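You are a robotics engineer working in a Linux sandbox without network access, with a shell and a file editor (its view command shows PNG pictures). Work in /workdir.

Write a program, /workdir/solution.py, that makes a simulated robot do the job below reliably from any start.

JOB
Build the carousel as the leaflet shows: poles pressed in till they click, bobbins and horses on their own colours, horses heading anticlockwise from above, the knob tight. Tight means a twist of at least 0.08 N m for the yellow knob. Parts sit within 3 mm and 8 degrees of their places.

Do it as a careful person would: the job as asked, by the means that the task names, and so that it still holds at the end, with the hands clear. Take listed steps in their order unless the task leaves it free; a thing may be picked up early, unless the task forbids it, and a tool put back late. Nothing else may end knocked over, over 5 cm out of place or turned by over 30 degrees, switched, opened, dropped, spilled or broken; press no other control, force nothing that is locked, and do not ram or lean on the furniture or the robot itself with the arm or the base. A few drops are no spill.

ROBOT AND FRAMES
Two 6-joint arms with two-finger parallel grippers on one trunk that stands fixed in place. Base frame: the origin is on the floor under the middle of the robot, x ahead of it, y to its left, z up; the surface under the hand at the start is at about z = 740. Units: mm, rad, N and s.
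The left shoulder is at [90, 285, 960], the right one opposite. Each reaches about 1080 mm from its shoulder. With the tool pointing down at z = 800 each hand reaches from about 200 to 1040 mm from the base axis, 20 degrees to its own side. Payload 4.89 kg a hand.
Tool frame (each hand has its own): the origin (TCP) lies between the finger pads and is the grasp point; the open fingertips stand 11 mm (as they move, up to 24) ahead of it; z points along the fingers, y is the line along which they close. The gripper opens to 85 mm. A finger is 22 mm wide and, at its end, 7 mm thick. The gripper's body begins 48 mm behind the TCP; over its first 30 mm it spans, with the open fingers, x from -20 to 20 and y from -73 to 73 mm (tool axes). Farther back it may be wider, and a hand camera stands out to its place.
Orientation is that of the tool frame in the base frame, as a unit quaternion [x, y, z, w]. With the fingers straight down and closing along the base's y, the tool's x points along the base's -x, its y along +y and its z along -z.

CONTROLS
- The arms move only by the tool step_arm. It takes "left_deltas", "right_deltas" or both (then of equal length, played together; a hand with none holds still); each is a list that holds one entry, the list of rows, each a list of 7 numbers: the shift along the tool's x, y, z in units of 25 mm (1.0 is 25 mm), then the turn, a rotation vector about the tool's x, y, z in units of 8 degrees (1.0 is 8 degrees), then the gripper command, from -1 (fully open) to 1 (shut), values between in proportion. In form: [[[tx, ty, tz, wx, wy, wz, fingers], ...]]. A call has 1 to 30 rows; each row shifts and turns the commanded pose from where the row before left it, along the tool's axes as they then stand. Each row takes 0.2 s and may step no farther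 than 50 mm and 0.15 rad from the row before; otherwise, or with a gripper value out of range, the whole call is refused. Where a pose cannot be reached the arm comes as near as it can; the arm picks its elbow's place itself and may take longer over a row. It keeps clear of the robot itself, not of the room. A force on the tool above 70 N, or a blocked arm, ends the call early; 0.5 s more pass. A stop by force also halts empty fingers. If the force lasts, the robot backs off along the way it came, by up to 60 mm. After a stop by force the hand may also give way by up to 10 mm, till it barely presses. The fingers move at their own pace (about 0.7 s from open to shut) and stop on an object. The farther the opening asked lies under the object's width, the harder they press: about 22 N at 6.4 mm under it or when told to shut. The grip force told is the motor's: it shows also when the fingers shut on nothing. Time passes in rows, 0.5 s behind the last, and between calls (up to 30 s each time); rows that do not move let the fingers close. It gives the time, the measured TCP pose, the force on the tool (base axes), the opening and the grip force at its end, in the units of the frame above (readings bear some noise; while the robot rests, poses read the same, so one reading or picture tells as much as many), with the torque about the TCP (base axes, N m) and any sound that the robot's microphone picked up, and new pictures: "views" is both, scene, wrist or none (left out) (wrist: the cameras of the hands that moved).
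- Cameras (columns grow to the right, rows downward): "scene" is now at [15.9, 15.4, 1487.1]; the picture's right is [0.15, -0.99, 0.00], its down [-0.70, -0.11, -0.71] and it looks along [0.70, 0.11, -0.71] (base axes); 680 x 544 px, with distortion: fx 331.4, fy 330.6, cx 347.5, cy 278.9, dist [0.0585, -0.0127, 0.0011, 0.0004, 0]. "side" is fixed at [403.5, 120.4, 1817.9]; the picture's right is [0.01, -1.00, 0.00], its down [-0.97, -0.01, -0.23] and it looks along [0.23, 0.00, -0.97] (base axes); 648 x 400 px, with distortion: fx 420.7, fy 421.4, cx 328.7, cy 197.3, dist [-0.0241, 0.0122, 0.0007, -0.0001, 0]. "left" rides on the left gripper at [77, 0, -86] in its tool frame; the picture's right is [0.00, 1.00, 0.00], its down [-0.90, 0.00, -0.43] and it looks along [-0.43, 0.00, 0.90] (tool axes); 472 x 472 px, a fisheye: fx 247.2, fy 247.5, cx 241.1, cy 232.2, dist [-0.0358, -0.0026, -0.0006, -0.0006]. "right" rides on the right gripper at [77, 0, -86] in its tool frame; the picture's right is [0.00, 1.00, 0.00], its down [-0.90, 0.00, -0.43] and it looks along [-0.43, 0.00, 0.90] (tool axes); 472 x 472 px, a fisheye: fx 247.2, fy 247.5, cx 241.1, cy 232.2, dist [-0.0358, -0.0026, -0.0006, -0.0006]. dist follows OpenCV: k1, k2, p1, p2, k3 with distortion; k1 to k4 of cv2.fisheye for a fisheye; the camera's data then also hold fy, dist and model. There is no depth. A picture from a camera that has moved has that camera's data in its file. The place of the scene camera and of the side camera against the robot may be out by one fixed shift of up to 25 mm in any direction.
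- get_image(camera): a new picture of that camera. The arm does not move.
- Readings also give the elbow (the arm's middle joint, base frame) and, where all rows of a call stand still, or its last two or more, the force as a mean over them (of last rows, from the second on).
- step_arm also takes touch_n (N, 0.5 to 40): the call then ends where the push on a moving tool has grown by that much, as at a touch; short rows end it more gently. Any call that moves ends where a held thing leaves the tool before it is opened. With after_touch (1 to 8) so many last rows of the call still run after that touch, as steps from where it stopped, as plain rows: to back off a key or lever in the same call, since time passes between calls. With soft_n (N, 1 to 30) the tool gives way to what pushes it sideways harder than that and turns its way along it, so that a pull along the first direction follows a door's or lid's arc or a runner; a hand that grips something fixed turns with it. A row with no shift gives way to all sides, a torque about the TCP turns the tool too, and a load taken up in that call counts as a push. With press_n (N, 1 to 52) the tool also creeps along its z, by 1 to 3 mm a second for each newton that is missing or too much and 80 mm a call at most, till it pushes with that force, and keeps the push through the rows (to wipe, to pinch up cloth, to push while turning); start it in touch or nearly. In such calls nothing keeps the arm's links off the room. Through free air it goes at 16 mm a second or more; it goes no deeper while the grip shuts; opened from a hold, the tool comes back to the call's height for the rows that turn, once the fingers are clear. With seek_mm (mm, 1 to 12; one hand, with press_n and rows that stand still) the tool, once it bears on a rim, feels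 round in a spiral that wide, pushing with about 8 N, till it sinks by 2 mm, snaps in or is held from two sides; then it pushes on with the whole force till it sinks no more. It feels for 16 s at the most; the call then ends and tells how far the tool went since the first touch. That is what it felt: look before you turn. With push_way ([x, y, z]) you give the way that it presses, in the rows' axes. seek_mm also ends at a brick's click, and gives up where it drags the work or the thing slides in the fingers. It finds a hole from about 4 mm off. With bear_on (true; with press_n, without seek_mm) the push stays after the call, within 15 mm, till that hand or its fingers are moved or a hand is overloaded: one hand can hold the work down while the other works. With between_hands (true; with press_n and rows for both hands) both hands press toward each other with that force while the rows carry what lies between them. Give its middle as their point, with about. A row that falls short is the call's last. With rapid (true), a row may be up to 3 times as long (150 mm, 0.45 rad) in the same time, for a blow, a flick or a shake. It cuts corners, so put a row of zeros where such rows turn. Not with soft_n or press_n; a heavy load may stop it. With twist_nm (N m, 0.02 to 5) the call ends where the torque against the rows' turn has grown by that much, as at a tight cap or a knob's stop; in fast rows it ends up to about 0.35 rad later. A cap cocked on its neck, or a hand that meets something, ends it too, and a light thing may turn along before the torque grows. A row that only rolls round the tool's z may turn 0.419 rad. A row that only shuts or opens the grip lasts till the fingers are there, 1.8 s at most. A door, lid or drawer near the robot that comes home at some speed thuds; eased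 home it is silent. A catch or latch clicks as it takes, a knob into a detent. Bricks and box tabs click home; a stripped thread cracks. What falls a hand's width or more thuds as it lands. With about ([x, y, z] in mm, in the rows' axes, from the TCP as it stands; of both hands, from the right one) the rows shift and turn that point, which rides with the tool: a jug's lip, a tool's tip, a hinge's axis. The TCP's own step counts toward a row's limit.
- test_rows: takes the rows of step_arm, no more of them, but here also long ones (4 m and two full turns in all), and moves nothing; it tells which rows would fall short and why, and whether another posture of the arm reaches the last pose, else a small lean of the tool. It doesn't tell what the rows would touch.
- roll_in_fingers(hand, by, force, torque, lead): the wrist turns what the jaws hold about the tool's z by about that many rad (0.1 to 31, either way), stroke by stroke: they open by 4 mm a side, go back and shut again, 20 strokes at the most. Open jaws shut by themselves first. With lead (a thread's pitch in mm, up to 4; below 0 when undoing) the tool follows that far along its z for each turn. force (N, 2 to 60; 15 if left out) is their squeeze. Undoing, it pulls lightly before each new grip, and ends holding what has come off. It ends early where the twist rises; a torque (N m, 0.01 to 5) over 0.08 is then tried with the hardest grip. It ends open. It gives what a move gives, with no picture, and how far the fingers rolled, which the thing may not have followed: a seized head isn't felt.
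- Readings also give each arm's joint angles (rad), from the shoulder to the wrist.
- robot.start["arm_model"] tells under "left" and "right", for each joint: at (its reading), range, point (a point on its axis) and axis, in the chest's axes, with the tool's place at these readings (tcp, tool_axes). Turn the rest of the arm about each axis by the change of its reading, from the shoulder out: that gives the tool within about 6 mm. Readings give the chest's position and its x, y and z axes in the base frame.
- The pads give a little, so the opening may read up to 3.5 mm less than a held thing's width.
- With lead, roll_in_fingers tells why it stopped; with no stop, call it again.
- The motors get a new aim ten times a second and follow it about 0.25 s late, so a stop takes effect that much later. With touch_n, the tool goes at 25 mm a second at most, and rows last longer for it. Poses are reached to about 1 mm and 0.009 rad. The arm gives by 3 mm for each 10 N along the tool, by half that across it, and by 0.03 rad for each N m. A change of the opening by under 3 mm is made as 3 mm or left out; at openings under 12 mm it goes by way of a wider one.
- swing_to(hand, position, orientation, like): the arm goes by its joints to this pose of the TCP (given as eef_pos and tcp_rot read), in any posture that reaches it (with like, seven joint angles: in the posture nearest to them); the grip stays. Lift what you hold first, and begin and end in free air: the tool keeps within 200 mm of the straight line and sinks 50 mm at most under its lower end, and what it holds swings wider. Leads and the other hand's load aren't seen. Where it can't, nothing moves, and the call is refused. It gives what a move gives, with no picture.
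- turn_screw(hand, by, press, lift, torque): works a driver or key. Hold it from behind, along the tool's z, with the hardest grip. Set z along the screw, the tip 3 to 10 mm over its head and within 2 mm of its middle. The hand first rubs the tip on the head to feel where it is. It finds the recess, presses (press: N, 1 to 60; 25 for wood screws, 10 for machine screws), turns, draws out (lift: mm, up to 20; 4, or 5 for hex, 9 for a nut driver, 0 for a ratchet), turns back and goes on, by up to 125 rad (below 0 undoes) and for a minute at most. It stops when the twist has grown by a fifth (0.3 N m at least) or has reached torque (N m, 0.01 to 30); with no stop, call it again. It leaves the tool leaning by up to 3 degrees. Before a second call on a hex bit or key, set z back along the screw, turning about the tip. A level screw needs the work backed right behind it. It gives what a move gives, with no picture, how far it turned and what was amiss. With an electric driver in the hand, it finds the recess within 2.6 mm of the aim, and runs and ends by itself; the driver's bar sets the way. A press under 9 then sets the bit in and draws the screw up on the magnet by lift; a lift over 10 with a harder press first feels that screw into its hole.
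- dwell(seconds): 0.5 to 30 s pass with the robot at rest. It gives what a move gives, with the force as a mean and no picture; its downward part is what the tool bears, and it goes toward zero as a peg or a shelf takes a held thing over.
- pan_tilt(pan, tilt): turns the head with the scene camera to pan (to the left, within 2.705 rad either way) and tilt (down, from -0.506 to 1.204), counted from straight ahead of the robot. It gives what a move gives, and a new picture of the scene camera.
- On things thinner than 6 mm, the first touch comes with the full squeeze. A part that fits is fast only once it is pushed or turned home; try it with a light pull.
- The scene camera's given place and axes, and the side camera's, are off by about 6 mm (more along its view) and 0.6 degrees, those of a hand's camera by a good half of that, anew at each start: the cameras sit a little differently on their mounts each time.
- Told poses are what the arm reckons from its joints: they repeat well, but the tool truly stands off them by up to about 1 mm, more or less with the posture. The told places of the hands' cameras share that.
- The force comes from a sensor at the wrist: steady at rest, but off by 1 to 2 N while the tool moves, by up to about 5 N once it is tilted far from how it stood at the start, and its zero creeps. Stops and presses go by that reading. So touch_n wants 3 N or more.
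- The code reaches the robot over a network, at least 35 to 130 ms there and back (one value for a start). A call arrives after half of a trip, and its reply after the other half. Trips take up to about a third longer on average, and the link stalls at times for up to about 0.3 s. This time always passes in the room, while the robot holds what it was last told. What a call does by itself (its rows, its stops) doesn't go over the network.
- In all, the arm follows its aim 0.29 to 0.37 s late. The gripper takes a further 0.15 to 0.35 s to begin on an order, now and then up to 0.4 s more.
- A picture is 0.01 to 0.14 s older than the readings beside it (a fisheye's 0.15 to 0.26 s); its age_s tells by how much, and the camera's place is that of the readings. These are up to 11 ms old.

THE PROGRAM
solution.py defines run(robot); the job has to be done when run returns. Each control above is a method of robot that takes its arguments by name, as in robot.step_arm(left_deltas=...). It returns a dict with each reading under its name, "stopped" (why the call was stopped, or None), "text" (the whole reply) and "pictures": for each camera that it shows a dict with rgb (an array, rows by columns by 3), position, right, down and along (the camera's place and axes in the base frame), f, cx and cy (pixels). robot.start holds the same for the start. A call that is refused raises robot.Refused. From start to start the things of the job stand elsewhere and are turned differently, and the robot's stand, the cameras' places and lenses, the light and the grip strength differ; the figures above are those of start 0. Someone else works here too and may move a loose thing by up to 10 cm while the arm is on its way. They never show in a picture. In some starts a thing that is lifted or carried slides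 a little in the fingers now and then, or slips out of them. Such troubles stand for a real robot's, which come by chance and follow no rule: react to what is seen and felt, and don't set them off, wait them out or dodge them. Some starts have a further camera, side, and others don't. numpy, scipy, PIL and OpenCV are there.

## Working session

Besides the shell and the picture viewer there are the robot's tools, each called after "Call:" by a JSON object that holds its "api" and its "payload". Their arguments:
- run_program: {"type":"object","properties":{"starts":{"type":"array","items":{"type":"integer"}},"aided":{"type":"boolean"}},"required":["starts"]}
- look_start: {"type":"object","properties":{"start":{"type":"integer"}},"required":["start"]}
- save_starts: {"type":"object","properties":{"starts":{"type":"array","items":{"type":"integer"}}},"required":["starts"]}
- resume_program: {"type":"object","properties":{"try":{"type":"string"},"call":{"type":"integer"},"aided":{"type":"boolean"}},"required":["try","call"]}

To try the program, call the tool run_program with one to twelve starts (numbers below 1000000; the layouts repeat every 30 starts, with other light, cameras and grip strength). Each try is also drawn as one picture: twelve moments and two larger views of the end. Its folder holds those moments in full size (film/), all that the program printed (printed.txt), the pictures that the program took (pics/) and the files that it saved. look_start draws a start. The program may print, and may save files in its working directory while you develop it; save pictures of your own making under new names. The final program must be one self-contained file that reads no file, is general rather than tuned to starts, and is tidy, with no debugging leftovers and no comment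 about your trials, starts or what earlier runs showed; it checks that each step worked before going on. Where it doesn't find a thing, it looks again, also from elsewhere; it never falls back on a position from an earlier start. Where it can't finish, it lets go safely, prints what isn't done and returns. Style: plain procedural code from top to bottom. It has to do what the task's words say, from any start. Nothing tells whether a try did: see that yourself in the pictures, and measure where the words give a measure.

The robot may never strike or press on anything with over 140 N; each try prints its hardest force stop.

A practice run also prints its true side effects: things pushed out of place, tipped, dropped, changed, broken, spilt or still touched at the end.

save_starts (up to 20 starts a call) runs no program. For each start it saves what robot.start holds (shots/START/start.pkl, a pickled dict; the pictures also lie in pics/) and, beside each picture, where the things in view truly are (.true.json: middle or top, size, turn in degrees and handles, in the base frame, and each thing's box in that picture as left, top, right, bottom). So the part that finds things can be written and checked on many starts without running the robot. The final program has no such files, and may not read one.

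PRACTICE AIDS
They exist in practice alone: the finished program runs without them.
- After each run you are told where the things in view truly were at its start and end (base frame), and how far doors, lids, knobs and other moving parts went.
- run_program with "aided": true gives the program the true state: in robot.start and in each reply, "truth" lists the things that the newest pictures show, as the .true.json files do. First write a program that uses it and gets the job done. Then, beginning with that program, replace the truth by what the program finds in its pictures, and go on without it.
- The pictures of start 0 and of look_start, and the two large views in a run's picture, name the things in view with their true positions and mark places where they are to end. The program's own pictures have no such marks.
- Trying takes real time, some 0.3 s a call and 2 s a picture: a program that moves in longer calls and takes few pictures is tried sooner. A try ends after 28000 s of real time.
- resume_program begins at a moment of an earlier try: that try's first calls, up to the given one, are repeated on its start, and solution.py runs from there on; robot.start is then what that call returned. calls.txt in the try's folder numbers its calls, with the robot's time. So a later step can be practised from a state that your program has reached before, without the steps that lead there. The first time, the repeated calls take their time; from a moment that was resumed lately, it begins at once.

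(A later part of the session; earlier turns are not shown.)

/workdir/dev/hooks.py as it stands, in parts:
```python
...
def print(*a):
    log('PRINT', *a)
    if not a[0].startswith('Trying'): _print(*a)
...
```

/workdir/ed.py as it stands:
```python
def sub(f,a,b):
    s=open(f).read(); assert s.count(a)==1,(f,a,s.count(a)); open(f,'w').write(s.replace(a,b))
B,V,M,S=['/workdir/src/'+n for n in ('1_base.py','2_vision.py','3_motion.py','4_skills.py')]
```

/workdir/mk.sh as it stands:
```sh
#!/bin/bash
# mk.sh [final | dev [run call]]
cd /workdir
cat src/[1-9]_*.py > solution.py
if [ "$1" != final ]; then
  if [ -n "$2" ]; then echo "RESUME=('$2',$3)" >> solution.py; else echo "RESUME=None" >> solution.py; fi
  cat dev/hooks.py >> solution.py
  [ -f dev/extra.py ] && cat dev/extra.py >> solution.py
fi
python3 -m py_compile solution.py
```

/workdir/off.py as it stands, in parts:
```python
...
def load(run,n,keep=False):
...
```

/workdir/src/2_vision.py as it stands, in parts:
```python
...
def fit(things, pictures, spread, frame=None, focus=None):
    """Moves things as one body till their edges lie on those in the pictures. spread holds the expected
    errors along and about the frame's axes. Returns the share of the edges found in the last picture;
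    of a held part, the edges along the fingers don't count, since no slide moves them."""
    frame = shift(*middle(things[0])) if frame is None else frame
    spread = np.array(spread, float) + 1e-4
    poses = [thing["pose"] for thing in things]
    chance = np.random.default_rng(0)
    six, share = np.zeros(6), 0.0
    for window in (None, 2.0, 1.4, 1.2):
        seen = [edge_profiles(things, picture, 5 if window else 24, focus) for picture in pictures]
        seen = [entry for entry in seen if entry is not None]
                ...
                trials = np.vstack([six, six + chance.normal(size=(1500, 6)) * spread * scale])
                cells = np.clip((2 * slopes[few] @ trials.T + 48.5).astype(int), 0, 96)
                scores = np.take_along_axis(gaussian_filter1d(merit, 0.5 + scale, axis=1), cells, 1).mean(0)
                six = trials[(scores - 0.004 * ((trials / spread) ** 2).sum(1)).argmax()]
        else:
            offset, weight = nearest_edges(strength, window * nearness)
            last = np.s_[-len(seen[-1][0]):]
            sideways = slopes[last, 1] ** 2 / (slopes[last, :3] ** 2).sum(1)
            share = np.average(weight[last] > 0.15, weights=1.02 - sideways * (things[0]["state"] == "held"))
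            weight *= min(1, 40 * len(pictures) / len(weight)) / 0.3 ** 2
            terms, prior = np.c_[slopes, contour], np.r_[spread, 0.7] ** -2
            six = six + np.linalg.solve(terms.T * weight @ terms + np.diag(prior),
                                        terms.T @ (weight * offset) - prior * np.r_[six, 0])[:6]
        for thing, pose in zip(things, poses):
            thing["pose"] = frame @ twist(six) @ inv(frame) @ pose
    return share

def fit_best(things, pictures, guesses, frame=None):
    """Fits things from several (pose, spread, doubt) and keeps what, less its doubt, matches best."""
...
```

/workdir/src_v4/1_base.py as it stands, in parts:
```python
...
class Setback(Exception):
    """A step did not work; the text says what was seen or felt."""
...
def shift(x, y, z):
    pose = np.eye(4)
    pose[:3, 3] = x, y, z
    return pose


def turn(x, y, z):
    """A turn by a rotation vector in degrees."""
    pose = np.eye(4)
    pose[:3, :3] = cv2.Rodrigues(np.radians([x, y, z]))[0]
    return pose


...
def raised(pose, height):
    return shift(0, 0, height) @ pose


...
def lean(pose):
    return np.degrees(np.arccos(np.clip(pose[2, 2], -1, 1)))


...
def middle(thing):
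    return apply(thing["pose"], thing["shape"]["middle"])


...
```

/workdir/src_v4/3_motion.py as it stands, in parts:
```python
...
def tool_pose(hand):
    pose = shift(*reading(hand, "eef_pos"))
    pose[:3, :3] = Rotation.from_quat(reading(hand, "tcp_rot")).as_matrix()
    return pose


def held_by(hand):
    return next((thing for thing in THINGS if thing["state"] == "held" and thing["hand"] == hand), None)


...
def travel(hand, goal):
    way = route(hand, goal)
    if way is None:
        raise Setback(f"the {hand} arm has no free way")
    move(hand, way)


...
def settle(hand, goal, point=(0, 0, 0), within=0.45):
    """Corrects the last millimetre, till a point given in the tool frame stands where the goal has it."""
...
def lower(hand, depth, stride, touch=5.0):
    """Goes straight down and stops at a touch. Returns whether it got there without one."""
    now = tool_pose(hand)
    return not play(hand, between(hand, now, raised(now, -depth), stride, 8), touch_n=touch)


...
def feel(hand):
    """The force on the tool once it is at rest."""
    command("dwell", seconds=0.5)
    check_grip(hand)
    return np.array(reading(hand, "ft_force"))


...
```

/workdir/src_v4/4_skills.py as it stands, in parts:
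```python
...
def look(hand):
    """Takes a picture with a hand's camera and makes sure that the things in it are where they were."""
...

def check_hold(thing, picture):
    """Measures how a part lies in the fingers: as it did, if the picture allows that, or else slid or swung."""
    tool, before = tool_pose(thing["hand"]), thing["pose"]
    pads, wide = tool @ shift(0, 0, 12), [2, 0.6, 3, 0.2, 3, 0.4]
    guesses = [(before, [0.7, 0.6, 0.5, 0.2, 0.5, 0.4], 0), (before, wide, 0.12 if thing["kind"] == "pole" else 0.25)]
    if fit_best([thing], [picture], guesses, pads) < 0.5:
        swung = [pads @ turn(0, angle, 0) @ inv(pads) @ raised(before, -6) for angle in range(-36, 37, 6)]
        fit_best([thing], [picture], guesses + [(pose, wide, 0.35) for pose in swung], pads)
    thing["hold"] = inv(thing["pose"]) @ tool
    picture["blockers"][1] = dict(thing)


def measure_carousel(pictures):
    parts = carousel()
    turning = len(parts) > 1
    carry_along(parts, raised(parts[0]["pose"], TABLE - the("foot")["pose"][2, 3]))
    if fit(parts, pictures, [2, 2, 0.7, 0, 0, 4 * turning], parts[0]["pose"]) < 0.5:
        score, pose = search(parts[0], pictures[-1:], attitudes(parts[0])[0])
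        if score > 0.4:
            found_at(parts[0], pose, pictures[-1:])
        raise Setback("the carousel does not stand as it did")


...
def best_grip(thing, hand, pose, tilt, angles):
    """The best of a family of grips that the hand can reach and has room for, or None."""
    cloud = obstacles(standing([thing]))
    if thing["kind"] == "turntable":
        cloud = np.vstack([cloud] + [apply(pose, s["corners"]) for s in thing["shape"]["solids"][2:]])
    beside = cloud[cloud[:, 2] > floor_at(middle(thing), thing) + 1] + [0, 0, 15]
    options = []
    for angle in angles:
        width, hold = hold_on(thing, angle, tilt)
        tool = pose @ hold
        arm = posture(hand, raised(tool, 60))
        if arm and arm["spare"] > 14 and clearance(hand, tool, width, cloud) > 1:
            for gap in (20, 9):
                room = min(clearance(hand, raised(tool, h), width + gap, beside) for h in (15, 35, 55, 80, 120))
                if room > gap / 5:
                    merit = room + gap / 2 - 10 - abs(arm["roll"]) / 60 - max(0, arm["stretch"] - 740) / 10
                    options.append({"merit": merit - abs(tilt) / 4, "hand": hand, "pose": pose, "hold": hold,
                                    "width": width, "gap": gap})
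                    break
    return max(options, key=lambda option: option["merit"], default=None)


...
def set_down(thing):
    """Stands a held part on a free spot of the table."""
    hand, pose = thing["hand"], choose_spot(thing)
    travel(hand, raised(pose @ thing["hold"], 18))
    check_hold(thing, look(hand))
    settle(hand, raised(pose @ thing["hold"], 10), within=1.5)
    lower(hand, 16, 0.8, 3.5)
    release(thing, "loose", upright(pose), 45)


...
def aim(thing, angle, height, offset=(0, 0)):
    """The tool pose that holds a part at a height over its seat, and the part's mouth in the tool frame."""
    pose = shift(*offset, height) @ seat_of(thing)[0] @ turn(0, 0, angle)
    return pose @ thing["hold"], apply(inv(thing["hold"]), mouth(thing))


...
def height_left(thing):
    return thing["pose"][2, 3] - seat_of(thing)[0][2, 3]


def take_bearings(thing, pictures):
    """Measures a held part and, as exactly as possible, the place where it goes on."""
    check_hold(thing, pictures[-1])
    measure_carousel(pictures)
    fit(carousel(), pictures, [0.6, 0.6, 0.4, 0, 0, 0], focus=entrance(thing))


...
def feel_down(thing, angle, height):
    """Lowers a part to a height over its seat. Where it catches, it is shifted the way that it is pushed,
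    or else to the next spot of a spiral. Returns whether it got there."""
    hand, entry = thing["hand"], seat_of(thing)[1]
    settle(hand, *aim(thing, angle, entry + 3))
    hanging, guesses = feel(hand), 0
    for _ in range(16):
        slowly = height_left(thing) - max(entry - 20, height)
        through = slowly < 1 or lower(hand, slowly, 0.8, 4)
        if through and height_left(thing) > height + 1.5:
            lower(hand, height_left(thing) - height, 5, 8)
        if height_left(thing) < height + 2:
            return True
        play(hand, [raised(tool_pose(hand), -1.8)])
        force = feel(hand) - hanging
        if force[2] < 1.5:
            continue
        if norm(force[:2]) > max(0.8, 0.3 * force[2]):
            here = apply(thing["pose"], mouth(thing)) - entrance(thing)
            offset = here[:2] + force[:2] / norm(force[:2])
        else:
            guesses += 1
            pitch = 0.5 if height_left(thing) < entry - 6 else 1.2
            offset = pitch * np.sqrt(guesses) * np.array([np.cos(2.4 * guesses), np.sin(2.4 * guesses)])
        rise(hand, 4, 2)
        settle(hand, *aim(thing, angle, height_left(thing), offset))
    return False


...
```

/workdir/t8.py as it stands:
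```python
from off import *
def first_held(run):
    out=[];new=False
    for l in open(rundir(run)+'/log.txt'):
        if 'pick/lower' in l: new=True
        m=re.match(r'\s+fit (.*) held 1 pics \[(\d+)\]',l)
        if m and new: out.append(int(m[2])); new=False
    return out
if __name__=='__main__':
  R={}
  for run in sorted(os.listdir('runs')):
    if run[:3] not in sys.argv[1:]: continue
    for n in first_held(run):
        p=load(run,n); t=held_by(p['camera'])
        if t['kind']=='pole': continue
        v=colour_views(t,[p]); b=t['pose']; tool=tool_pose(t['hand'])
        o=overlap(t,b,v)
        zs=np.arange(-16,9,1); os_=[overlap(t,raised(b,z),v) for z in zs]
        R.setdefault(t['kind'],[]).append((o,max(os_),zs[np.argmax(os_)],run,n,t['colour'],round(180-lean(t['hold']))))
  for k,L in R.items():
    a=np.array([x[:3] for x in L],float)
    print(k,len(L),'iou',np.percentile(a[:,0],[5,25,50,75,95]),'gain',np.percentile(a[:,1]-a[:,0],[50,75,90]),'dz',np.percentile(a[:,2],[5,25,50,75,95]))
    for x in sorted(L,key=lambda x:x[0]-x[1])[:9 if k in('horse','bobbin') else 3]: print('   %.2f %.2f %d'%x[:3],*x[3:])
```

```bash
cd /workdir && python3 - <<'E'
from ed import *
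s=open(S).read()
a=s.index('def check_hold'); b=s.index('def measure_carousel')
s=s[:a]+'''def check_hold(thing, picture):
    """Measures how a part lies in the fingers. Returns whether it has stayed there without sliding or swinging."""
    tool, before = tool_pose(thing["hand"]), thing["pose"]
    pads = tool @ shift(0, 0, 12)
    guesses = [(before, [0.7, 0.6, 0.5, 0.2, 0.5, 0.4], 0)]
    if fit_best([thing], [picture], guesses, pads) < 0.75:
        for angle, drop in itertools.product(range(-36, 37, 6), (0, 6, 12)):
            slid = pads @ turn(0, angle, 0) @ inv(pads) @ raised(before, -drop)
            guesses.append((slid, [2, 0.6, 3, 0.2, 3, 0.4], 0.22 + abs(angle) / 300))
        fit_best([thing], [picture], guesses, pads)
    thing["hold"] = inv(thing["pose"]) @ tool
    picture["blockers"][1] = dict(thing)
    change = inv(before) @ thing["pose"]
    return norm(change[:3, 3]) < 4 and lean(change) < 3


'''+s[b:]
open(S,'w').write(s)
sub(V,'weights=1.02 - sideways','weights=1.1 - sideways')
sub(V,"the edges along the fingers don't count, since","the edges along the fingers count little, since")
E
cat > t9.py <<'E'
from t8 import *
N=0
for run in sorted(os.listdir('runs')):
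    if run[:3] not in sys.argv[1:]: continue
    for n in first_held(run):
        p=load(run,n); t=held_by(p['camera']); N+=1
        b=t['pose']; tool=tool_pose(t['hand']); pads=tool@shift(0,0,12); m0=middle(t)
        s0=fit([t],[p],[0.7, 0.6, 0.5, 0.2, 0.5, 0.4],pads); t['pose']=b; face='head' if t['hold'][0,0]>0 else 'tail'; t0=time.time()
        ok=check_hold(t,p); d=inv(b)@t['pose']; dt=time.time()-t0
        s1=fit([t],[p],[0]*6,pads)
        tr=[x for x in p['truth'] if t['name'] in x['name'] and norm(x['centre']-m0)<30]
        tt=' TRUE %s %s'%(b[:3,:3].T@(tr[0]['centre']-m0),tr[0]['tilt']) if tr else ''
        if not ok or s0<.62 or norm(d[:3,3])>3: print(run,n,t['name'],round(180-lean(inv(b)@tool)),face,ok,'%.2f %.2f'%(s0,s1),d[:3,3].round(1),'%.1f'%lean(d),tt,'%.1fs'%dt)
print(N)
E
python3 t9.py 020 021 022
```

```text
020_start4 695 purple horse 55 tail False 0.76 0.76 [ 4.1  0.9 -0. ] 1.5  TRUE [2.87 0.54 1.14] 3 0.0s
021_start19 277 pole 0 tail False 0.56 1.00 [ 3.6 -1.1 -5.4] 3.0  0.5s
021_start19 540 purple horse 28 tail False 0.27 0.81 [-7.5  0.9 -3.4] 11.0  TRUE [ 2.1   0.35 -8.08] 5 0.8s
021_start5 645 yellow horse 28 tail False 0.21 0.80 [ -3.8  -0.1 -13.9] 6.7  TRUE [ -8.98  -0.7  -13.49] 0 0.8s
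022_start38 495 green horse 0 tail False 0.34 0.78 [ -1.6   0.1 -11.8] 2.2  0.8s
022_start38 579 purple horse 28 head False 0.26 0.63 [ 9.1 -0.6  8.7] 11.7  0.8s
022_start46 548 purple horse 28 head True 0.63 0.64 [ 3.2  1.2 -1. ] 1.2  0.7s
022_start48 199 pole 0 tail False 0.26 1.00 [-5.4 -0.9 -8. ] 1.3  0.5s
022_start50 469 red horse 28 tail False 0.35 0.88 [ 0.7 -0.6 -9.6] 4.3  0.9s
022_start53 457 red horse 28 head False 0.65 0.93 [-5.9 -0.  -9. ] 12.0  0.8s
022_start53 611 red horse 28 head False 0.63 0.90 [0.2 0.2 0.5] 5.9  0.8s
022_start53 732 yellow horse 28 tail False 0.41 0.94 [ 2.3  1.3 -6.6] 3.3  0.8s
362
```

```bash
cd /workdir && python3 - <<'E'
from ed import *
sub(S,'return norm(change[:3, 3]) < 4 and lean(change) < 3','return norm(change[:3, 3]) < 3 and lean(change) < 3')
sub(S,'''    """Measures a held part and, as exactly as possible, the place where it goes on."""
    check_hold(thing, pictures[-1])
''','''    """Measures a held part and, as exactly as possible, the place where it goes on. A part that has slid
    is stood down to be gripped anew, unless it is a pole, which would not stand safely."""
    if not check_hold(thing, pictures[-1]) and thing["kind"] != "pole":
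        set_down(thing)
        raise Setback(f"the {thing['name']} slid in the fingers")
''')
sub(S,'''    settle(hand, *aim(thing, angle, entry + 3))
    hanging, guesses = feel(hand), 0
    for _ in range(16):
''','''    hanging, guesses = feel(hand), 0
    if lower(hand, height_left(thing) - entry - 4, 2.5):
        settle(hand, *aim(thing, angle, entry + 3))
    for _ in range(12):
''')
sub(S,'''    travel(hand, raised(pose @ thing["hold"], 18))
    check_hold(thing, look(hand))
    settle(hand, raised(pose @ thing["hold"], 10), within=1.5)
    lower(hand, 16, 0.8, 3.5)
''','''    travel(hand, raised(pose @ thing["hold"], 20))
    check_hold(thing, look(hand))
    settle(hand, raised(pose @ thing["hold"], 15), within=1.5)
    lower(hand, 24, 0.8, 3.5)
''')
sub(S,'''                    options.append({"merit": merit - abs(tilt) / 4, "hand": hand, "pose": pose, "hold": hold,
                                    "width": width, "gap": gap})
''','''                    merit -= abs(tilt) / 4 + 8 * (thing["kind"] == "horse" and angle == 180)    # head hides bore
                    options.append({"merit": merit, "hand": hand, "pose": pose, "hold": hold,
                                    "width": width, "gap": gap})
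''')
E
grep -n "height_left(thing) < seat_of" src/4_skills.py
```

```text
531:    arrived = feel_down(thing, angle, height) or height_left(thing) < seat_of(thing)[1] - 50
```

```bash
cd /workdir && ./mk.sh dev
```

```text
(no output)
```

Call:
{"api": "run_program", "payload": {"starts": [38,46,50,53,54,56,57,58,59,41], "aided": false}}

```text
start 38: the program ran to its end; ended at 1630 s after 801 calls; force stops 9, the hardest at 105 N; side effects: ca canopy is still touched; ca knob is still touched; picture: runs/023_start38/film.png
truly, at the start (base frame, mm): carousel foot middle [784.0, -90.0, 853.0], turned 84.0 degrees; carousel turntable middle [789.0, 121.0, 758.0], turned -90.0 degrees; centre column middle [678.0, 289.0, 792.0], turned -98.0 degrees; red bobbin middle [598.0, -312.0, 750.0], turned 27.0 degrees; red horse middle [877.0, 302.0, 769.0], turned 81.0 degrees; yellow bobbin middle [584.0, -355.0, 761.0], turned -92.0 degrees; yellow horse middle [558.0, -30.0, 769.0], turned -117.0 degrees; green bobbin middle [644.0, -95.0, 753.0], turned 24.0 degrees; green horse middle [585.0, 283.0, 769.0], turned -80.0 degrees; purple bobbin middle [555.0, -540.0, 758.0], turned 128.0 degrees; purple horse middle [626.0, 386.0, 769.0], turned 129.0 degrees; orange bobbin middle [558.0, -121.0, 755.0], turned 15.0 degrees; orange horse middle [560.0, 183.0, 769.0], turned 65.0 degrees; striped canopy middle [804.0, -308.0, 766.0], turned -83.0 degrees; white pole middle [661.0, -467.0, 805.0], turned -100.0 degrees; white pole middle [699.0, -474.0, 805.0], turned -100.0 degrees
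truly, at the end (base frame, mm): carousel foot middle [691.0, -29.0, 866.0], turned 3.0 degrees; carousel turntable middle [703.0, -35.0, 792.0], turned 162.0 degrees; centre column middle [692.0, -29.0, 861.0], turned 137.0 degrees; red bobbin middle [722.0, 34.0, 808.0], turned -115.0 degrees; red horse middle [715.0, 36.0, 833.0], turned 165.0 degrees; yellow bobbin middle [643.0, 9.0, 807.0], turned -162.0 degrees; yellow horse middle [635.0, 10.0, 843.0], turned -125.0 degrees; green bobbin middle [644.0, -74.0, 806.0], turned -91.0 degrees; green horse middle [640.0, -74.0, 835.0], turned -53.0 degrees; purple bobbin middle [720.0, -99.0, 827.0], turned 94.0 degrees; purple horse middle [716.0, -95.0, 860.0], turned 19.0 degrees; orange bobbin middle [769.0, -32.0, 827.0], turned -33.0 degrees; orange horse middle [762.0, -27.0, 858.0], turned 89.0 degrees; striped canopy middle [678.0, -23.0, 938.0], turned -140.0 degrees; white pole middle [715.0, 36.0, 845.0], turned -147.0 degrees; white pole middle [638.0, 10.0, 833.0], turned -156.0 degrees
Giving up: the right arm was stopped: stopped in row 7 (right hand): the force on the tool passed its limit at 96 N (the readings are from after the stop); the commanded pose is now the measured one. Not done: knob.
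Withdrawing: the right arm was stopped: stopped in row 7 (right hand): the force on the tool passed its limit at 95 N (the readings are from after the stop); the commanded pose is now the measured one.
Withdrawing: the right arm was stopped: stopped in row 7 (right hand): the force on the tool passed its limit at 97 N (the readings are from after the stop); the commanded pose is now the measured one.
Withdrawing: the right arm was stopped: stopped in row 7 (right hand): the force on the tool passed its limit at 95 N (the readings are from after the stop); the commanded pose is now the measured one.

start 46: the program ran to its end; ended at 1883 s after 844 calls; force stops 0; side effects: none; picture: runs/023_start46/film.png
truly, at the start (base frame, mm): carousel foot middle [696.0, -100.0, 853.0], turned -86.0 degrees; carousel turntable middle [671.0, 139.0, 758.0], turned -84.0 degrees; centre column middle [688.0, 400.0, 792.0], turned 107.0 degrees; red bobbin middle [444.0, -341.0, 750.0], turned -80.0 degrees; red horse middle [469.0, 385.0, 769.0], turned 91.0 degrees; yellow bobbin middle [517.0, -359.0, 761.0], turned -76.0 degrees; yellow horse middle [512.0, -271.0, 769.0], turned -32.0 degrees; green bobbin middle [403.0, -271.0, 753.0], turned -123.0 degrees; green horse middle [486.0, 161.0, 769.0], turned 103.0 degrees; purple bobbin middle [431.0, -470.0, 758.0], turned -78.0 degrees; purple horse middle [454.0, -194.0, 769.0], turned 142.0 degrees; orange bobbin middle [448.0, -566.0, 755.0], turned 21.0 degrees; orange horse middle [454.0, -66.0, 769.0], turned -155.0 degrees; striped canopy middle [796.0, -315.0, 766.0], turned 174.0 degrees; white pole middle [497.0, -438.0, 805.0], turned -91.0 degrees; white pole middle [535.0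, -439.0, 805.0], turned -91.0 degrees
truly, at the end (base frame, mm): carousel foot middle [696.0, -100.0, 853.0], turned -99.0 degrees; carousel turntable middle [696.0, -100.0, 777.0], turned -123.0 degrees; centre column middle [696.0, -101.0, 848.0], turned 43.0 degrees; red bobbin middle [637.0, -63.0, 795.0], turned -52.0 degrees; red horse middle [635.0, -65.0, 821.0], turned -123.0 degrees; yellow bobbin middle [641.0, -145.0, 806.0], turned -50.0 degrees; yellow horse middle [643.0, -146.0, 843.0], turned -48.0 degrees; green bobbin middle [722.0, -166.0, 798.0], turned -150.0 degrees; green horse middle [724.0, -165.0, 827.0], turned 26.0 degrees; purple bobbin middle [766.0, -97.0, 803.0], turned -23.0 degrees; purple horse middle [766.0, -94.0, 837.0], turned 94.0 degrees; orange bobbin middle [713.0, -33.0, 801.0], turned 128.0 degrees; orange horse middle [710.0, -32.0, 832.0], turned 165.0 degrees; striped canopy middle [696.0, -101.0, 926.0], turned -173.0 degrees; white pole middle [637.0, -63.0, 832.0], turned -72.0 degrees; white pole middle [642.0, -145.0, 832.0], turned -81.0 degrees
The carousel is built.

start 50: the program ran to its end; ended at 2766 s after 1344 calls; force stops 0; side effects: none; picture: runs/023_start50/film.png
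truly, at the start (base frame, mm): carousel foot middle [618.0, 6.0, 853.0], turned -87.0 degrees; carousel turntable middle [665.0, 250.0, 758.0], turned -70.0 degrees; centre column middle [733.0, 464.0, 792.0], turned -57.0 degrees; red bobbin middle [512.0, -173.0, 750.0], turned -10.0 degrees; red horse middle [478.0, 249.0, 769.0], turned -8.0 degrees; yellow bobbin middle [464.0, -118.0, 761.0], turned -34.0 degrees; yellow horse middle [466.0, 111.0, 769.0], turned -174.0 degrees; green bobbin middle [776.0, -63.0, 753.0], turned 25.0 degrees; green horse middle [469.0, 360.0, 769.0], turned -136.0 degrees; purple bobbin middle [820.0, -345.0, 758.0], turned -86.0 degrees; purple horse middle [448.0, 34.0, 769.0], turned 58.0 degrees; orange bobbin middle [521.0, -275.0, 755.0], turned -126.0 degrees; orange horse middle [484.0, 182.0, 769.0], turned -47.0 degrees; striped canopy middle [672.0, -204.0, 766.0], turned -177.0 degrees; white pole middle [486.0, -373.0, 805.0], turned -84.0 degrees; white pole middle [524.0, -369.0, 805.0], turned -84.0 degrees
truly, at the end (base frame, mm): carousel foot middle [618.0, 6.0, 853.0], turned -87.0 degrees; carousel turntable middle [617.0, 6.0, 777.0], turned -86.0 degrees; centre column middle [617.0, 6.0, 848.0], turned -91.0 degrees; red bobbin middle [547.0, 0.0, 795.0], turned 24.0 degrees; red horse middle [548.0, -2.0, 821.0], turned -84.0 degrees; yellow bobbin middle [600.0, -62.0, 806.0], turned -43.0 degrees; yellow horse middle [604.0, -63.0, 843.0], turned -14.0 degrees; green bobbin middle [677.0, -30.0, 798.0], turned 46.0 degrees; green horse middle [678.0, -28.0, 827.0], turned 59.0 degrees; purple bobbin middle [670.0, 51.0, 803.0], turned -75.0 degrees; purple horse middle [668.0, 52.0, 837.0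], turned 157.0 degrees; orange bobbin middle [590.0, 70.0, 801.0], turned -95.0 degrees; orange horse middle [587.0, 70.0, 832.0], turned -170.0 degrees; striped canopy middle [636.0, 106.0, 841.0], turned 175.0 degrees; white pole middle [547.0, 0.0, 832.0], turned -35.0 degrees; white pole middle [601.0, -62.0, 832.0], turned -43.0 degrees
Giving up: the canopy is nowhere to be seen. Not done: canopy, knob.

start 53: the program ran to its end; ended at 1784 s after 775 calls; force stops 0; side effects: none; picture: runs/023_start53/film.png
truly, at the start (base frame, mm): carousel foot middle [757.0, -40.0, 853.0], turned -90.0 degrees; carousel turntable middle [749.0, 186.0, 758.0], turned -108.0 degrees; centre column middle [691.0, 456.0, 792.0], turned 59.0 degrees; red bobbin middle [517.0, 182.0, 750.0], turned 12.0 degrees; red horse middle [671.0, 378.0, 769.0], turned -113.0 degrees; yellow bobbin middle [551.0, -178.0, 761.0], turned 39.0 degrees; yellow horse middle [549.0, -108.0, 769.0], turned -37.0 degrees; green bobbin middle [596.0, -514.0, 753.0], turned 55.0 degrees; green horse middle [759.0, 382.0, 769.0], turned -63.0 degrees; purple bobbin middle [541.0, -494.0, 758.0], turned 33.0 degrees; purple horse middle [574.0, 79.0, 769.0], turned -176.0 degrees; orange bobbin middle [569.0, 5.0, 755.0], turned -132.0 degrees; orange horse middle [853.0, 407.0, 769.0], turned -60.0 degrees; striped canopy middle [732.0, -259.0, 766.0], turned -89.0 degrees; white pole middle [671.0, -417.0, 805.0], turned -89.0 degrees; white pole middle [709.0, -416.0, 805.0], turned -89.0 degrees
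truly, at the end (base frame, mm): carousel foot middle [758.0, -40.0, 853.0], turned -90.0 degrees; carousel turntable middle [758.0, -41.0, 777.0], turned -134.0 degrees; centre column middle [758.0, -41.0, 848.0], turned 13.0 degrees; red bobbin middle [708.0, 8.0, 795.0], turned 32.0 degrees; red horse middle [706.0, 7.0, 821.0], turned -133.0 degrees; yellow bobbin middle [696.0, -73.0, 806.0], turned 62.0 degrees; yellow horse middle [697.0, -75.0, 843.0], turned -61.0 degrees; green bobbin middle [769.0, -110.0, 798.0], turned 127.0 degrees; green horse middle [772.0, -110.0, 827.0], turned 12.0 degrees; purple bobbin middle [827.0, -51.0, 803.0], turned 87.0 degrees; purple horse middle [827.0, -49.0, 837.0], turned 83.0 degrees; orange bobbin middle [789.0, 22.0, 801.0], turned -98.0 degrees; orange horse middle [787.0, 22.0, 832.0], turned 154.0 degrees; striped canopy middle [758.0, -41.0, 926.0], turned -100.0 degrees; white pole middle [769.0, -110.0, 832.0], turned -41.0 degrees; white pole middle [827.0, -51.0, 832.0], turned -70.0 degrees
The carousel is built.

start 54: the program ran to its end; ended at 1839 s after 798 calls; force stops 0; side effects: none; picture: runs/023_start54/film.png
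truly, at the start (base frame, mm): carousel foot middle [694.0, 21.0, 853.0], turned -90.0 degrees; carousel turntable middle [717.0, 252.0, 758.0], turned -74.0 degrees; centre column middle [724.0, 532.0, 792.0], turned -82.0 degrees; red bobbin middle [538.0, 17.0, 750.0], turned 121.0 degrees; red horse middle [543.0, 141.0, 769.0], turned 11.0 degrees; yellow bobbin middle [464.0, -322.0, 761.0], turned 61.0 degrees; yellow horse middle [531.0, 228.0, 769.0], turned 141.0 degrees; green bobbin middle [578.0, -267.0, 753.0], turned -112.0 degrees; green horse middle [524.0, 463.0, 769.0], turned 177.0 degrees; purple bobbin middle [549.0, 94.0, 758.0], turned 27.0 degrees; purple horse middle [468.0, 161.0, 769.0], turned -87.0 degrees; orange bobbin middle [511.0, -152.0, 755.0], turned -60.0 degrees; orange horse middle [796.0, 432.0, 769.0], turned -5.0 degrees; striped canopy middle [720.0, -187.0, 766.0], turned -90.0 degrees; white pole middle [546.0, -417.0, 805.0], turned -74.0 degrees; white pole middle [583.0, -407.0, 805.0], turned -74.0 degrees
truly, at the end (base frame, mm): carousel foot middle [695.0, 20.0, 853.0], turned -90.0 degrees; carousel turntable middle [695.0, 21.0, 777.0], turned -100.0 degrees; centre column middle [695.0, 21.0, 848.0], turned -137.0 degrees; red bobbin middle [626.0, 33.0, 795.0], turned 119.0 degrees; red horse middle [626.0, 30.0, 821.0], turned -100.0 degrees; yellow bobbin middle [663.0, -41.0, 806.0], turned 77.0 degrees; yellow horse middle [664.0, -42.0, 843.0], turned -27.0 degrees; green bobbin middle [744.0, -29.0, 798.0], turned -140.0 degrees; green horse middle [746.0, -27.0, 827.0], turned 44.0 degrees; purple bobbin middle [758.0, 51.0, 803.0], turned -3.0 degrees; purple horse middle [757.0, 54.0, 837.0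], turned 119.0 degrees; orange bobbin middle [685.0, 90.0, 801.0], turned -60.0 degrees; orange horse middle [683.0, 89.0, 832.0], turned -170.0 degrees; striped canopy middle [695.0, 21.0, 926.0], turned -82.0 degrees; white pole middle [685.0, 90.0, 832.0], turned -41.0 degrees; white pole middle [626.0, 32.0, 832.0], turned -49.0 degrees
The carousel is built.

start 56: the program ran to its end; ended at 1621 s after 703 calls; force stops 0; side effects: none; picture: runs/023_start56/film.png
truly, at the start (base frame, mm): carousel foot middle [580.0, -85.0, 853.0], turned -90.0 degrees; carousel turntable middle [631.0, 223.0, 758.0], turned -88.0 degrees; centre column middle [701.0, 394.0, 792.0], turned -112.0 degrees; red bobbin middle [498.0, -317.0, 750.0], turned -169.0 degrees; red horse middle [460.0, 204.0, 769.0], turned -114.0 degrees; yellow bobbin middle [387.0, -255.0, 761.0], turned -54.0 degrees; yellow horse middle [698.0, 35.0, 769.0], turned -10.0 degrees; green bobbin middle [533.0, -217.0, 753.0], turned -176.0 degrees; green horse middle [507.0, 430.0, 769.0], turned 151.0 degrees; purple bobbin middle [383.0, -390.0, 758.0], turned 126.0 degrees; purple horse middle [458.0, -237.0, 769.0], turned -143.0 degrees; orange bobbin middle [445.0, -510.0, 755.0], turned 114.0 degrees; orange horse middle [395.0, 365.0, 769.0], turned -40.0 degrees; striped canopy middle [665.0, -310.0, 766.0], turned 177.0 degrees; white pole middle [502.0, -503.0, 805.0], turned -83.0 degrees; white pole middle [540.0, -499.0, 805.0], turned -83.0 degrees
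truly, at the end (base frame, mm): carousel foot middle [580.0, -86.0, 853.0], turned -90.0 degrees; carousel turntable middle [580.0, -86.0, 777.0], turned -124.0 degrees; centre column middle [580.0, -86.0, 848.0], turned -146.0 degrees; red bobbin middle [522.0, -47.0, 795.0], turned -158.0 degrees; red horse middle [520.0, -49.0, 821.0], turned -125.0 degrees; yellow bobbin middle [525.0, -130.0, 806.0], turned -17.0 degrees; yellow horse middle [527.0, -131.0, 843.0], turned -52.0 degrees; green bobbin middle [604.0, -152.0, 798.0], turned -141.0 degrees; green horse middle [606.0, -151.0, 827.0], turned 22.0 degrees; purple bobbin middle [650.0, -84.0, 803.0], turned -165.0 degrees; purple horse middle [650.0, -82.0, 837.0], turned 93.0 degrees; orange bobbin middle [599.0, -19.0, 801.0], turned 173.0 degrees; orange horse middle [597.0, -18.0, 832.0], turned 164.0 degrees; striped canopy middle [580.0, -86.0, 926.0], turned -162.0 degrees; white pole middle [525.0, -129.0, 832.0], turned -23.0 degrees; white pole middle [604.0, -152.0, 832.0], turned -30.0 degrees
The carousel is built.

start 57: the program ran to its end; ended at 1666 s after 722 calls; force stops 0; side effects: none; picture: runs/023_start57/film.png
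truly, at the start (base frame, mm): carousel foot middle [668.0, 36.0, 853.0], turned 93.0 degrees; carousel turntable middle [676.0, 249.0, 758.0], turned -4.0 degrees; centre column middle [598.0, 393.0, 792.0], turned -150.0 degrees; red bobbin middle [456.0, -259.0, 750.0], turned 108.0 degrees; red horse middle [444.0, 135.0, 769.0], turned 142.0 degrees; yellow bobbin middle [524.0, -175.0, 761.0], turned -54.0 degrees; yellow horse middle [592.0, -170.0, 769.0], turned 89.0 degrees; green bobbin middle [515.0, 52.0, 753.0], turned -169.0 degrees; green horse middle [471.0, 296.0, 769.0], turned -45.0 degrees; purple bobbin middle [524.0, -520.0, 758.0], turned 25.0 degrees; purple horse middle [472.0, -136.0, 769.0], turned -99.0 degrees; orange bobbin middle [598.0, -275.0, 755.0], turned 23.0 degrees; orange horse middle [520.0, 423.0, 769.0], turned 67.0 degrees; striped canopy middle [776.0, -182.0, 766.0], turned -92.0 degrees; white pole middle [564.0, -420.0, 805.0], turned -90.0 degrees; white pole middle [602.0, -420.0, 805.0], turned -90.0 degrees
truly, at the end (base frame, mm): carousel foot middle [669.0, 36.0, 853.0], turned 92.0 degrees; carousel turntable middle [669.0, 36.0, 777.0], turned -28.0 degrees; centre column middle [669.0, 36.0, 848.0], turned 177.0 degrees; red bobbin middle [637.0, -25.0, 795.0], turned 107.0 degrees; red horse middle [639.0, -28.0, 821.0], turned -28.0 degrees; yellow bobbin middle [718.0, -15.0, 806.0], turned -12.0 degrees; yellow horse middle [719.0, -13.0, 843.0], turned 46.0 degrees; green bobbin middle [732.0, 67.0, 798.0], turned -162.0 degrees; green horse middle [732.0, 69.0, 827.0], turned 115.0 degrees; purple bobbin middle [660.0, 105.0, 803.0], turned 117.0 degrees; purple horse middle [657.0, 105.0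, 837.0], turned -174.0 degrees; orange bobbin middle [600.0, 48.0, 801.0], turned 62.0 degrees; orange horse middle [600.0, 45.0, 832.0], turned -101.0 degrees; striped canopy middle [669.0, 36.0, 926.0], turned -98.0 degrees; white pole middle [636.0, -26.0, 832.0], turned -58.0 degrees; white pole middle [718.0, -15.0, 832.0], turned -87.0 degrees
The carousel is built.

start 58: the program ran to its end; ended at 1870 s after 843 calls; force stops 0; side effects: none; picture: runs/023_start58/film.png
truly, at the start (base frame, mm): carousel foot middle [639.0, -108.0, 853.0], turned 10.0 degrees; carousel turntable middle [765.0, 171.0, 758.0], turned -180.0 degrees; centre column middle [666.0, 430.0, 792.0], turned -148.0 degrees; red bobbin middle [583.0, 38.0, 750.0], turned -136.0 degrees; red horse middle [511.0, 70.0, 769.0], turned -100.0 degrees; yellow bobbin middle [620.0, -564.0, 761.0], turned -33.0 degrees; yellow horse middle [847.0, 0.0, 769.0], turned -70.0 degrees; green bobbin middle [578.0, -508.0, 753.0], turned 165.0 degrees; green horse middle [891.0, 375.0, 769.0], turned -170.0 degrees; purple bobbin middle [579.0, -438.0, 758.0], turned -162.0 degrees; purple horse middle [574.0, 247.0, 769.0], turned 166.0 degrees; orange bobbin middle [546.0, -239.0, 755.0], turned 123.0 degrees; orange horse middle [597.0, 105.0, 769.0], turned -132.0 degrees; striped canopy middle [928.0, -241.0, 766.0], turned -1.0 degrees; white pole middle [671.0, -398.0, 805.0], turned -127.0 degrees; white pole middle [701.0, -421.0, 805.0], turned -127.0 degrees
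truly, at the end (base frame, mm): carousel foot middle [639.0, -108.0, 853.0], turned 10.0 degrees; carousel turntable middle [639.0, -109.0, 777.0], turned 158.0 degrees; centre column middle [639.0, -109.0, 848.0], turned 173.0 degrees; red bobbin middle [664.0, -44.0, 795.0], turned -165.0 degrees; red horse middle [663.0, -42.0, 821.0], turned 158.0 degrees; yellow bobbin middle [585.0, -64.0, 806.0], turned -8.0 degrees; yellow horse middle [584.0, -66.0, 843.0], turned -130.0 degrees; green bobbin middle [580.0, -146.0, 798.0], turned -176.0 degrees; green horse middle [581.0, -148.0, 827.0], turned -55.0 degrees; purple bobbin middle [656.0, -176.0, 803.0], turned -171.0 degrees; purple horse middle [658.0, -176.0, 837.0], turned 16.0 degrees; orange bobbin middle [708.0, -113.0, 801.0], turned 121.0 degrees; orange horse middle [710.0, -111.0, 832.0], turned 82.0 degrees; striped canopy middle [639.0, -108.0, 926.0], turned 8.0 degrees; white pole middle [665.0, -43.0, 832.0], turned -55.0 degrees; white pole middle [585.0, -64.0, 832.0], turned -100.0 degrees
The carousel is built.

start 59: the program ran to its end; ended at 1687 s after 721 calls; force stops 0; side effects: none; picture: runs/023_start59/film.png
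truly, at the start (base frame, mm): carousel foot middle [700.0, -81.0, 853.0], turned -90.0 degrees; carousel turntable middle [711.0, 187.0, 758.0], turned -174.0 degrees; centre column middle [544.0, 399.0, 792.0], turned 157.0 degrees; red bobbin middle [525.0, 105.0, 750.0], turned 151.0 degrees; red horse middle [531.0, 165.0, 769.0], turned -154.0 degrees; yellow bobbin middle [595.0, -210.0, 761.0], turned -176.0 degrees; yellow horse middle [504.0, 323.0, 769.0], turned 49.0 degrees; green bobbin middle [580.0, -446.0, 753.0], turned 156.0 degrees; green horse middle [697.0, 431.0, 769.0], turned -119.0 degrees; purple bobbin middle [461.0, -341.0, 758.0], turned 90.0 degrees; purple horse middle [539.0, -80.0, 769.0], turned 52.0 degrees; orange bobbin middle [467.0, -151.0, 755.0], turned 98.0 degrees; orange horse middle [689.0, 338.0, 769.0], turned -13.0 degrees; striped canopy middle [930.0, -224.0, 766.0], turned 84.0 degrees; white pole middle [676.0, -482.0, 805.0], turned -103.0 degrees; white pole middle [713.0, -490.0, 805.0], turned -103.0 degrees
truly, at the end (base frame, mm): carousel foot middle [699.0, -81.0, 853.0], turned -89.0 degrees; carousel turntable middle [699.0, -82.0, 777.0], turned 169.0 degrees; centre column middle [699.0, -82.0, 848.0], turned 114.0 degrees; red bobbin middle [713.0, -12.0, 795.0], turned 169.0 degrees; red horse middle [710.0, -12.0, 821.0], turned 169.0 degrees; yellow bobbin middle [638.0, -48.0, 806.0], turned -119.0 degrees; yellow horse middle [636.0, -50.0, 843.0], turned -120.0 degrees; green bobbin middle [649.0, -129.0, 798.0], turned -174.0 degrees; green horse middle [650.0, -131.0, 827.0], turned -45.0 degrees; purple bobbin middle [728.0, -145.0, 803.0], turned 75.0 degrees; purple horse middle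 [730.0, -143.0, 837.0], turned 27.0 degrees; orange bobbin middle [768.0, -73.0, 801.0], turned 50.0 degrees; orange horse middle [768.0, -70.0, 832.0], turned 96.0 degrees; striped canopy middle [699.0, -81.0, 926.0], turned 99.0 degrees; white pole middle [712.0, -13.0, 832.0], turned -61.0 degrees; white pole middle [638.0, -48.0, 832.0], turned -69.0 degrees
The carousel is built.

start 41: the program ran to its end; ended at 1787 s after 790 calls; force stops 0; side effects: none; picture: runs/023_start41/film.png
truly, at the start (base frame, mm): carousel foot middle [620.0, -38.0, 853.0], turned -82.0 degrees; carousel turntable middle [606.0, 236.0, 758.0], turned -68.0 degrees; centre column middle [375.0, 388.0, 792.0], turned 136.0 degrees; red bobbin middle [367.0, -325.0, 750.0], turned -119.0 degrees; red horse middle [392.0, -69.0, 769.0], turned 105.0 degrees; yellow bobbin middle [429.0, -254.0, 761.0], turned -176.0 degrees; yellow horse middle [487.0, 3.0, 769.0], turned 92.0 degrees; green bobbin middle [429.0, -427.0, 753.0], turned -146.0 degrees; green horse middle [551.0, 484.0, 769.0], turned 11.0 degrees; purple bobbin middle [400.0, -161.0, 758.0], turned -80.0 degrees; purple horse middle [402.0, 54.0, 769.0], turned 70.0 degrees; orange bobbin middle [449.0, -213.0, 755.0], turned -167.0 degrees; orange horse middle [554.0, 409.0, 769.0], turned -22.0 degrees; striped canopy middle [620.0, -262.0, 766.0], turned -92.0 degrees; white pole middle [541.0, -456.0, 805.0], turned -92.0 degrees; white pole middle [579.0, -457.0, 805.0], turned -92.0 degrees
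truly, at the end (base frame, mm): carousel foot middle [622.0, -36.0, 853.0], turned -82.0 degrees; carousel turntable middle [622.0, -36.0, 777.0], turned -89.0 degrees; centre column middle [623.0, -36.0, 848.0], turned 76.0 degrees; red bobbin middle [553.0, -37.0, 795.0], turned -109.0 degrees; red horse middle [552.0, -39.0, 821.0], turned -89.0 degrees; yellow bobbin middle [601.0, -103.0, 806.0], turned -156.0 degrees; yellow horse middle [603.0, -104.0, 843.0], turned -17.0 degrees; green bobbin middle [679.0, -77.0, 798.0], turned -96.0 degrees; green horse middle [682.0, -75.0, 827.0], turned 54.0 degrees; purple bobbin middle [678.0, 5.0, 803.0], turned -109.0 degrees; purple horse middle [678.0, 7.0, 837.0], turned 128.0 degrees; orange bobbin middle [600.0, 29.0, 801.0], turned -130.0 degrees; orange horse middle [598.0, 30.0, 832.0], turned -164.0 degrees; striped canopy middle [623.0, -36.0, 926.0], turned -79.0 degrees; white pole middle [552.0, -37.0, 832.0], turned -39.0 degrees; white pole middle [602.0, -103.0, 832.0], turned -48.0 degrees
The carousel is built.
```

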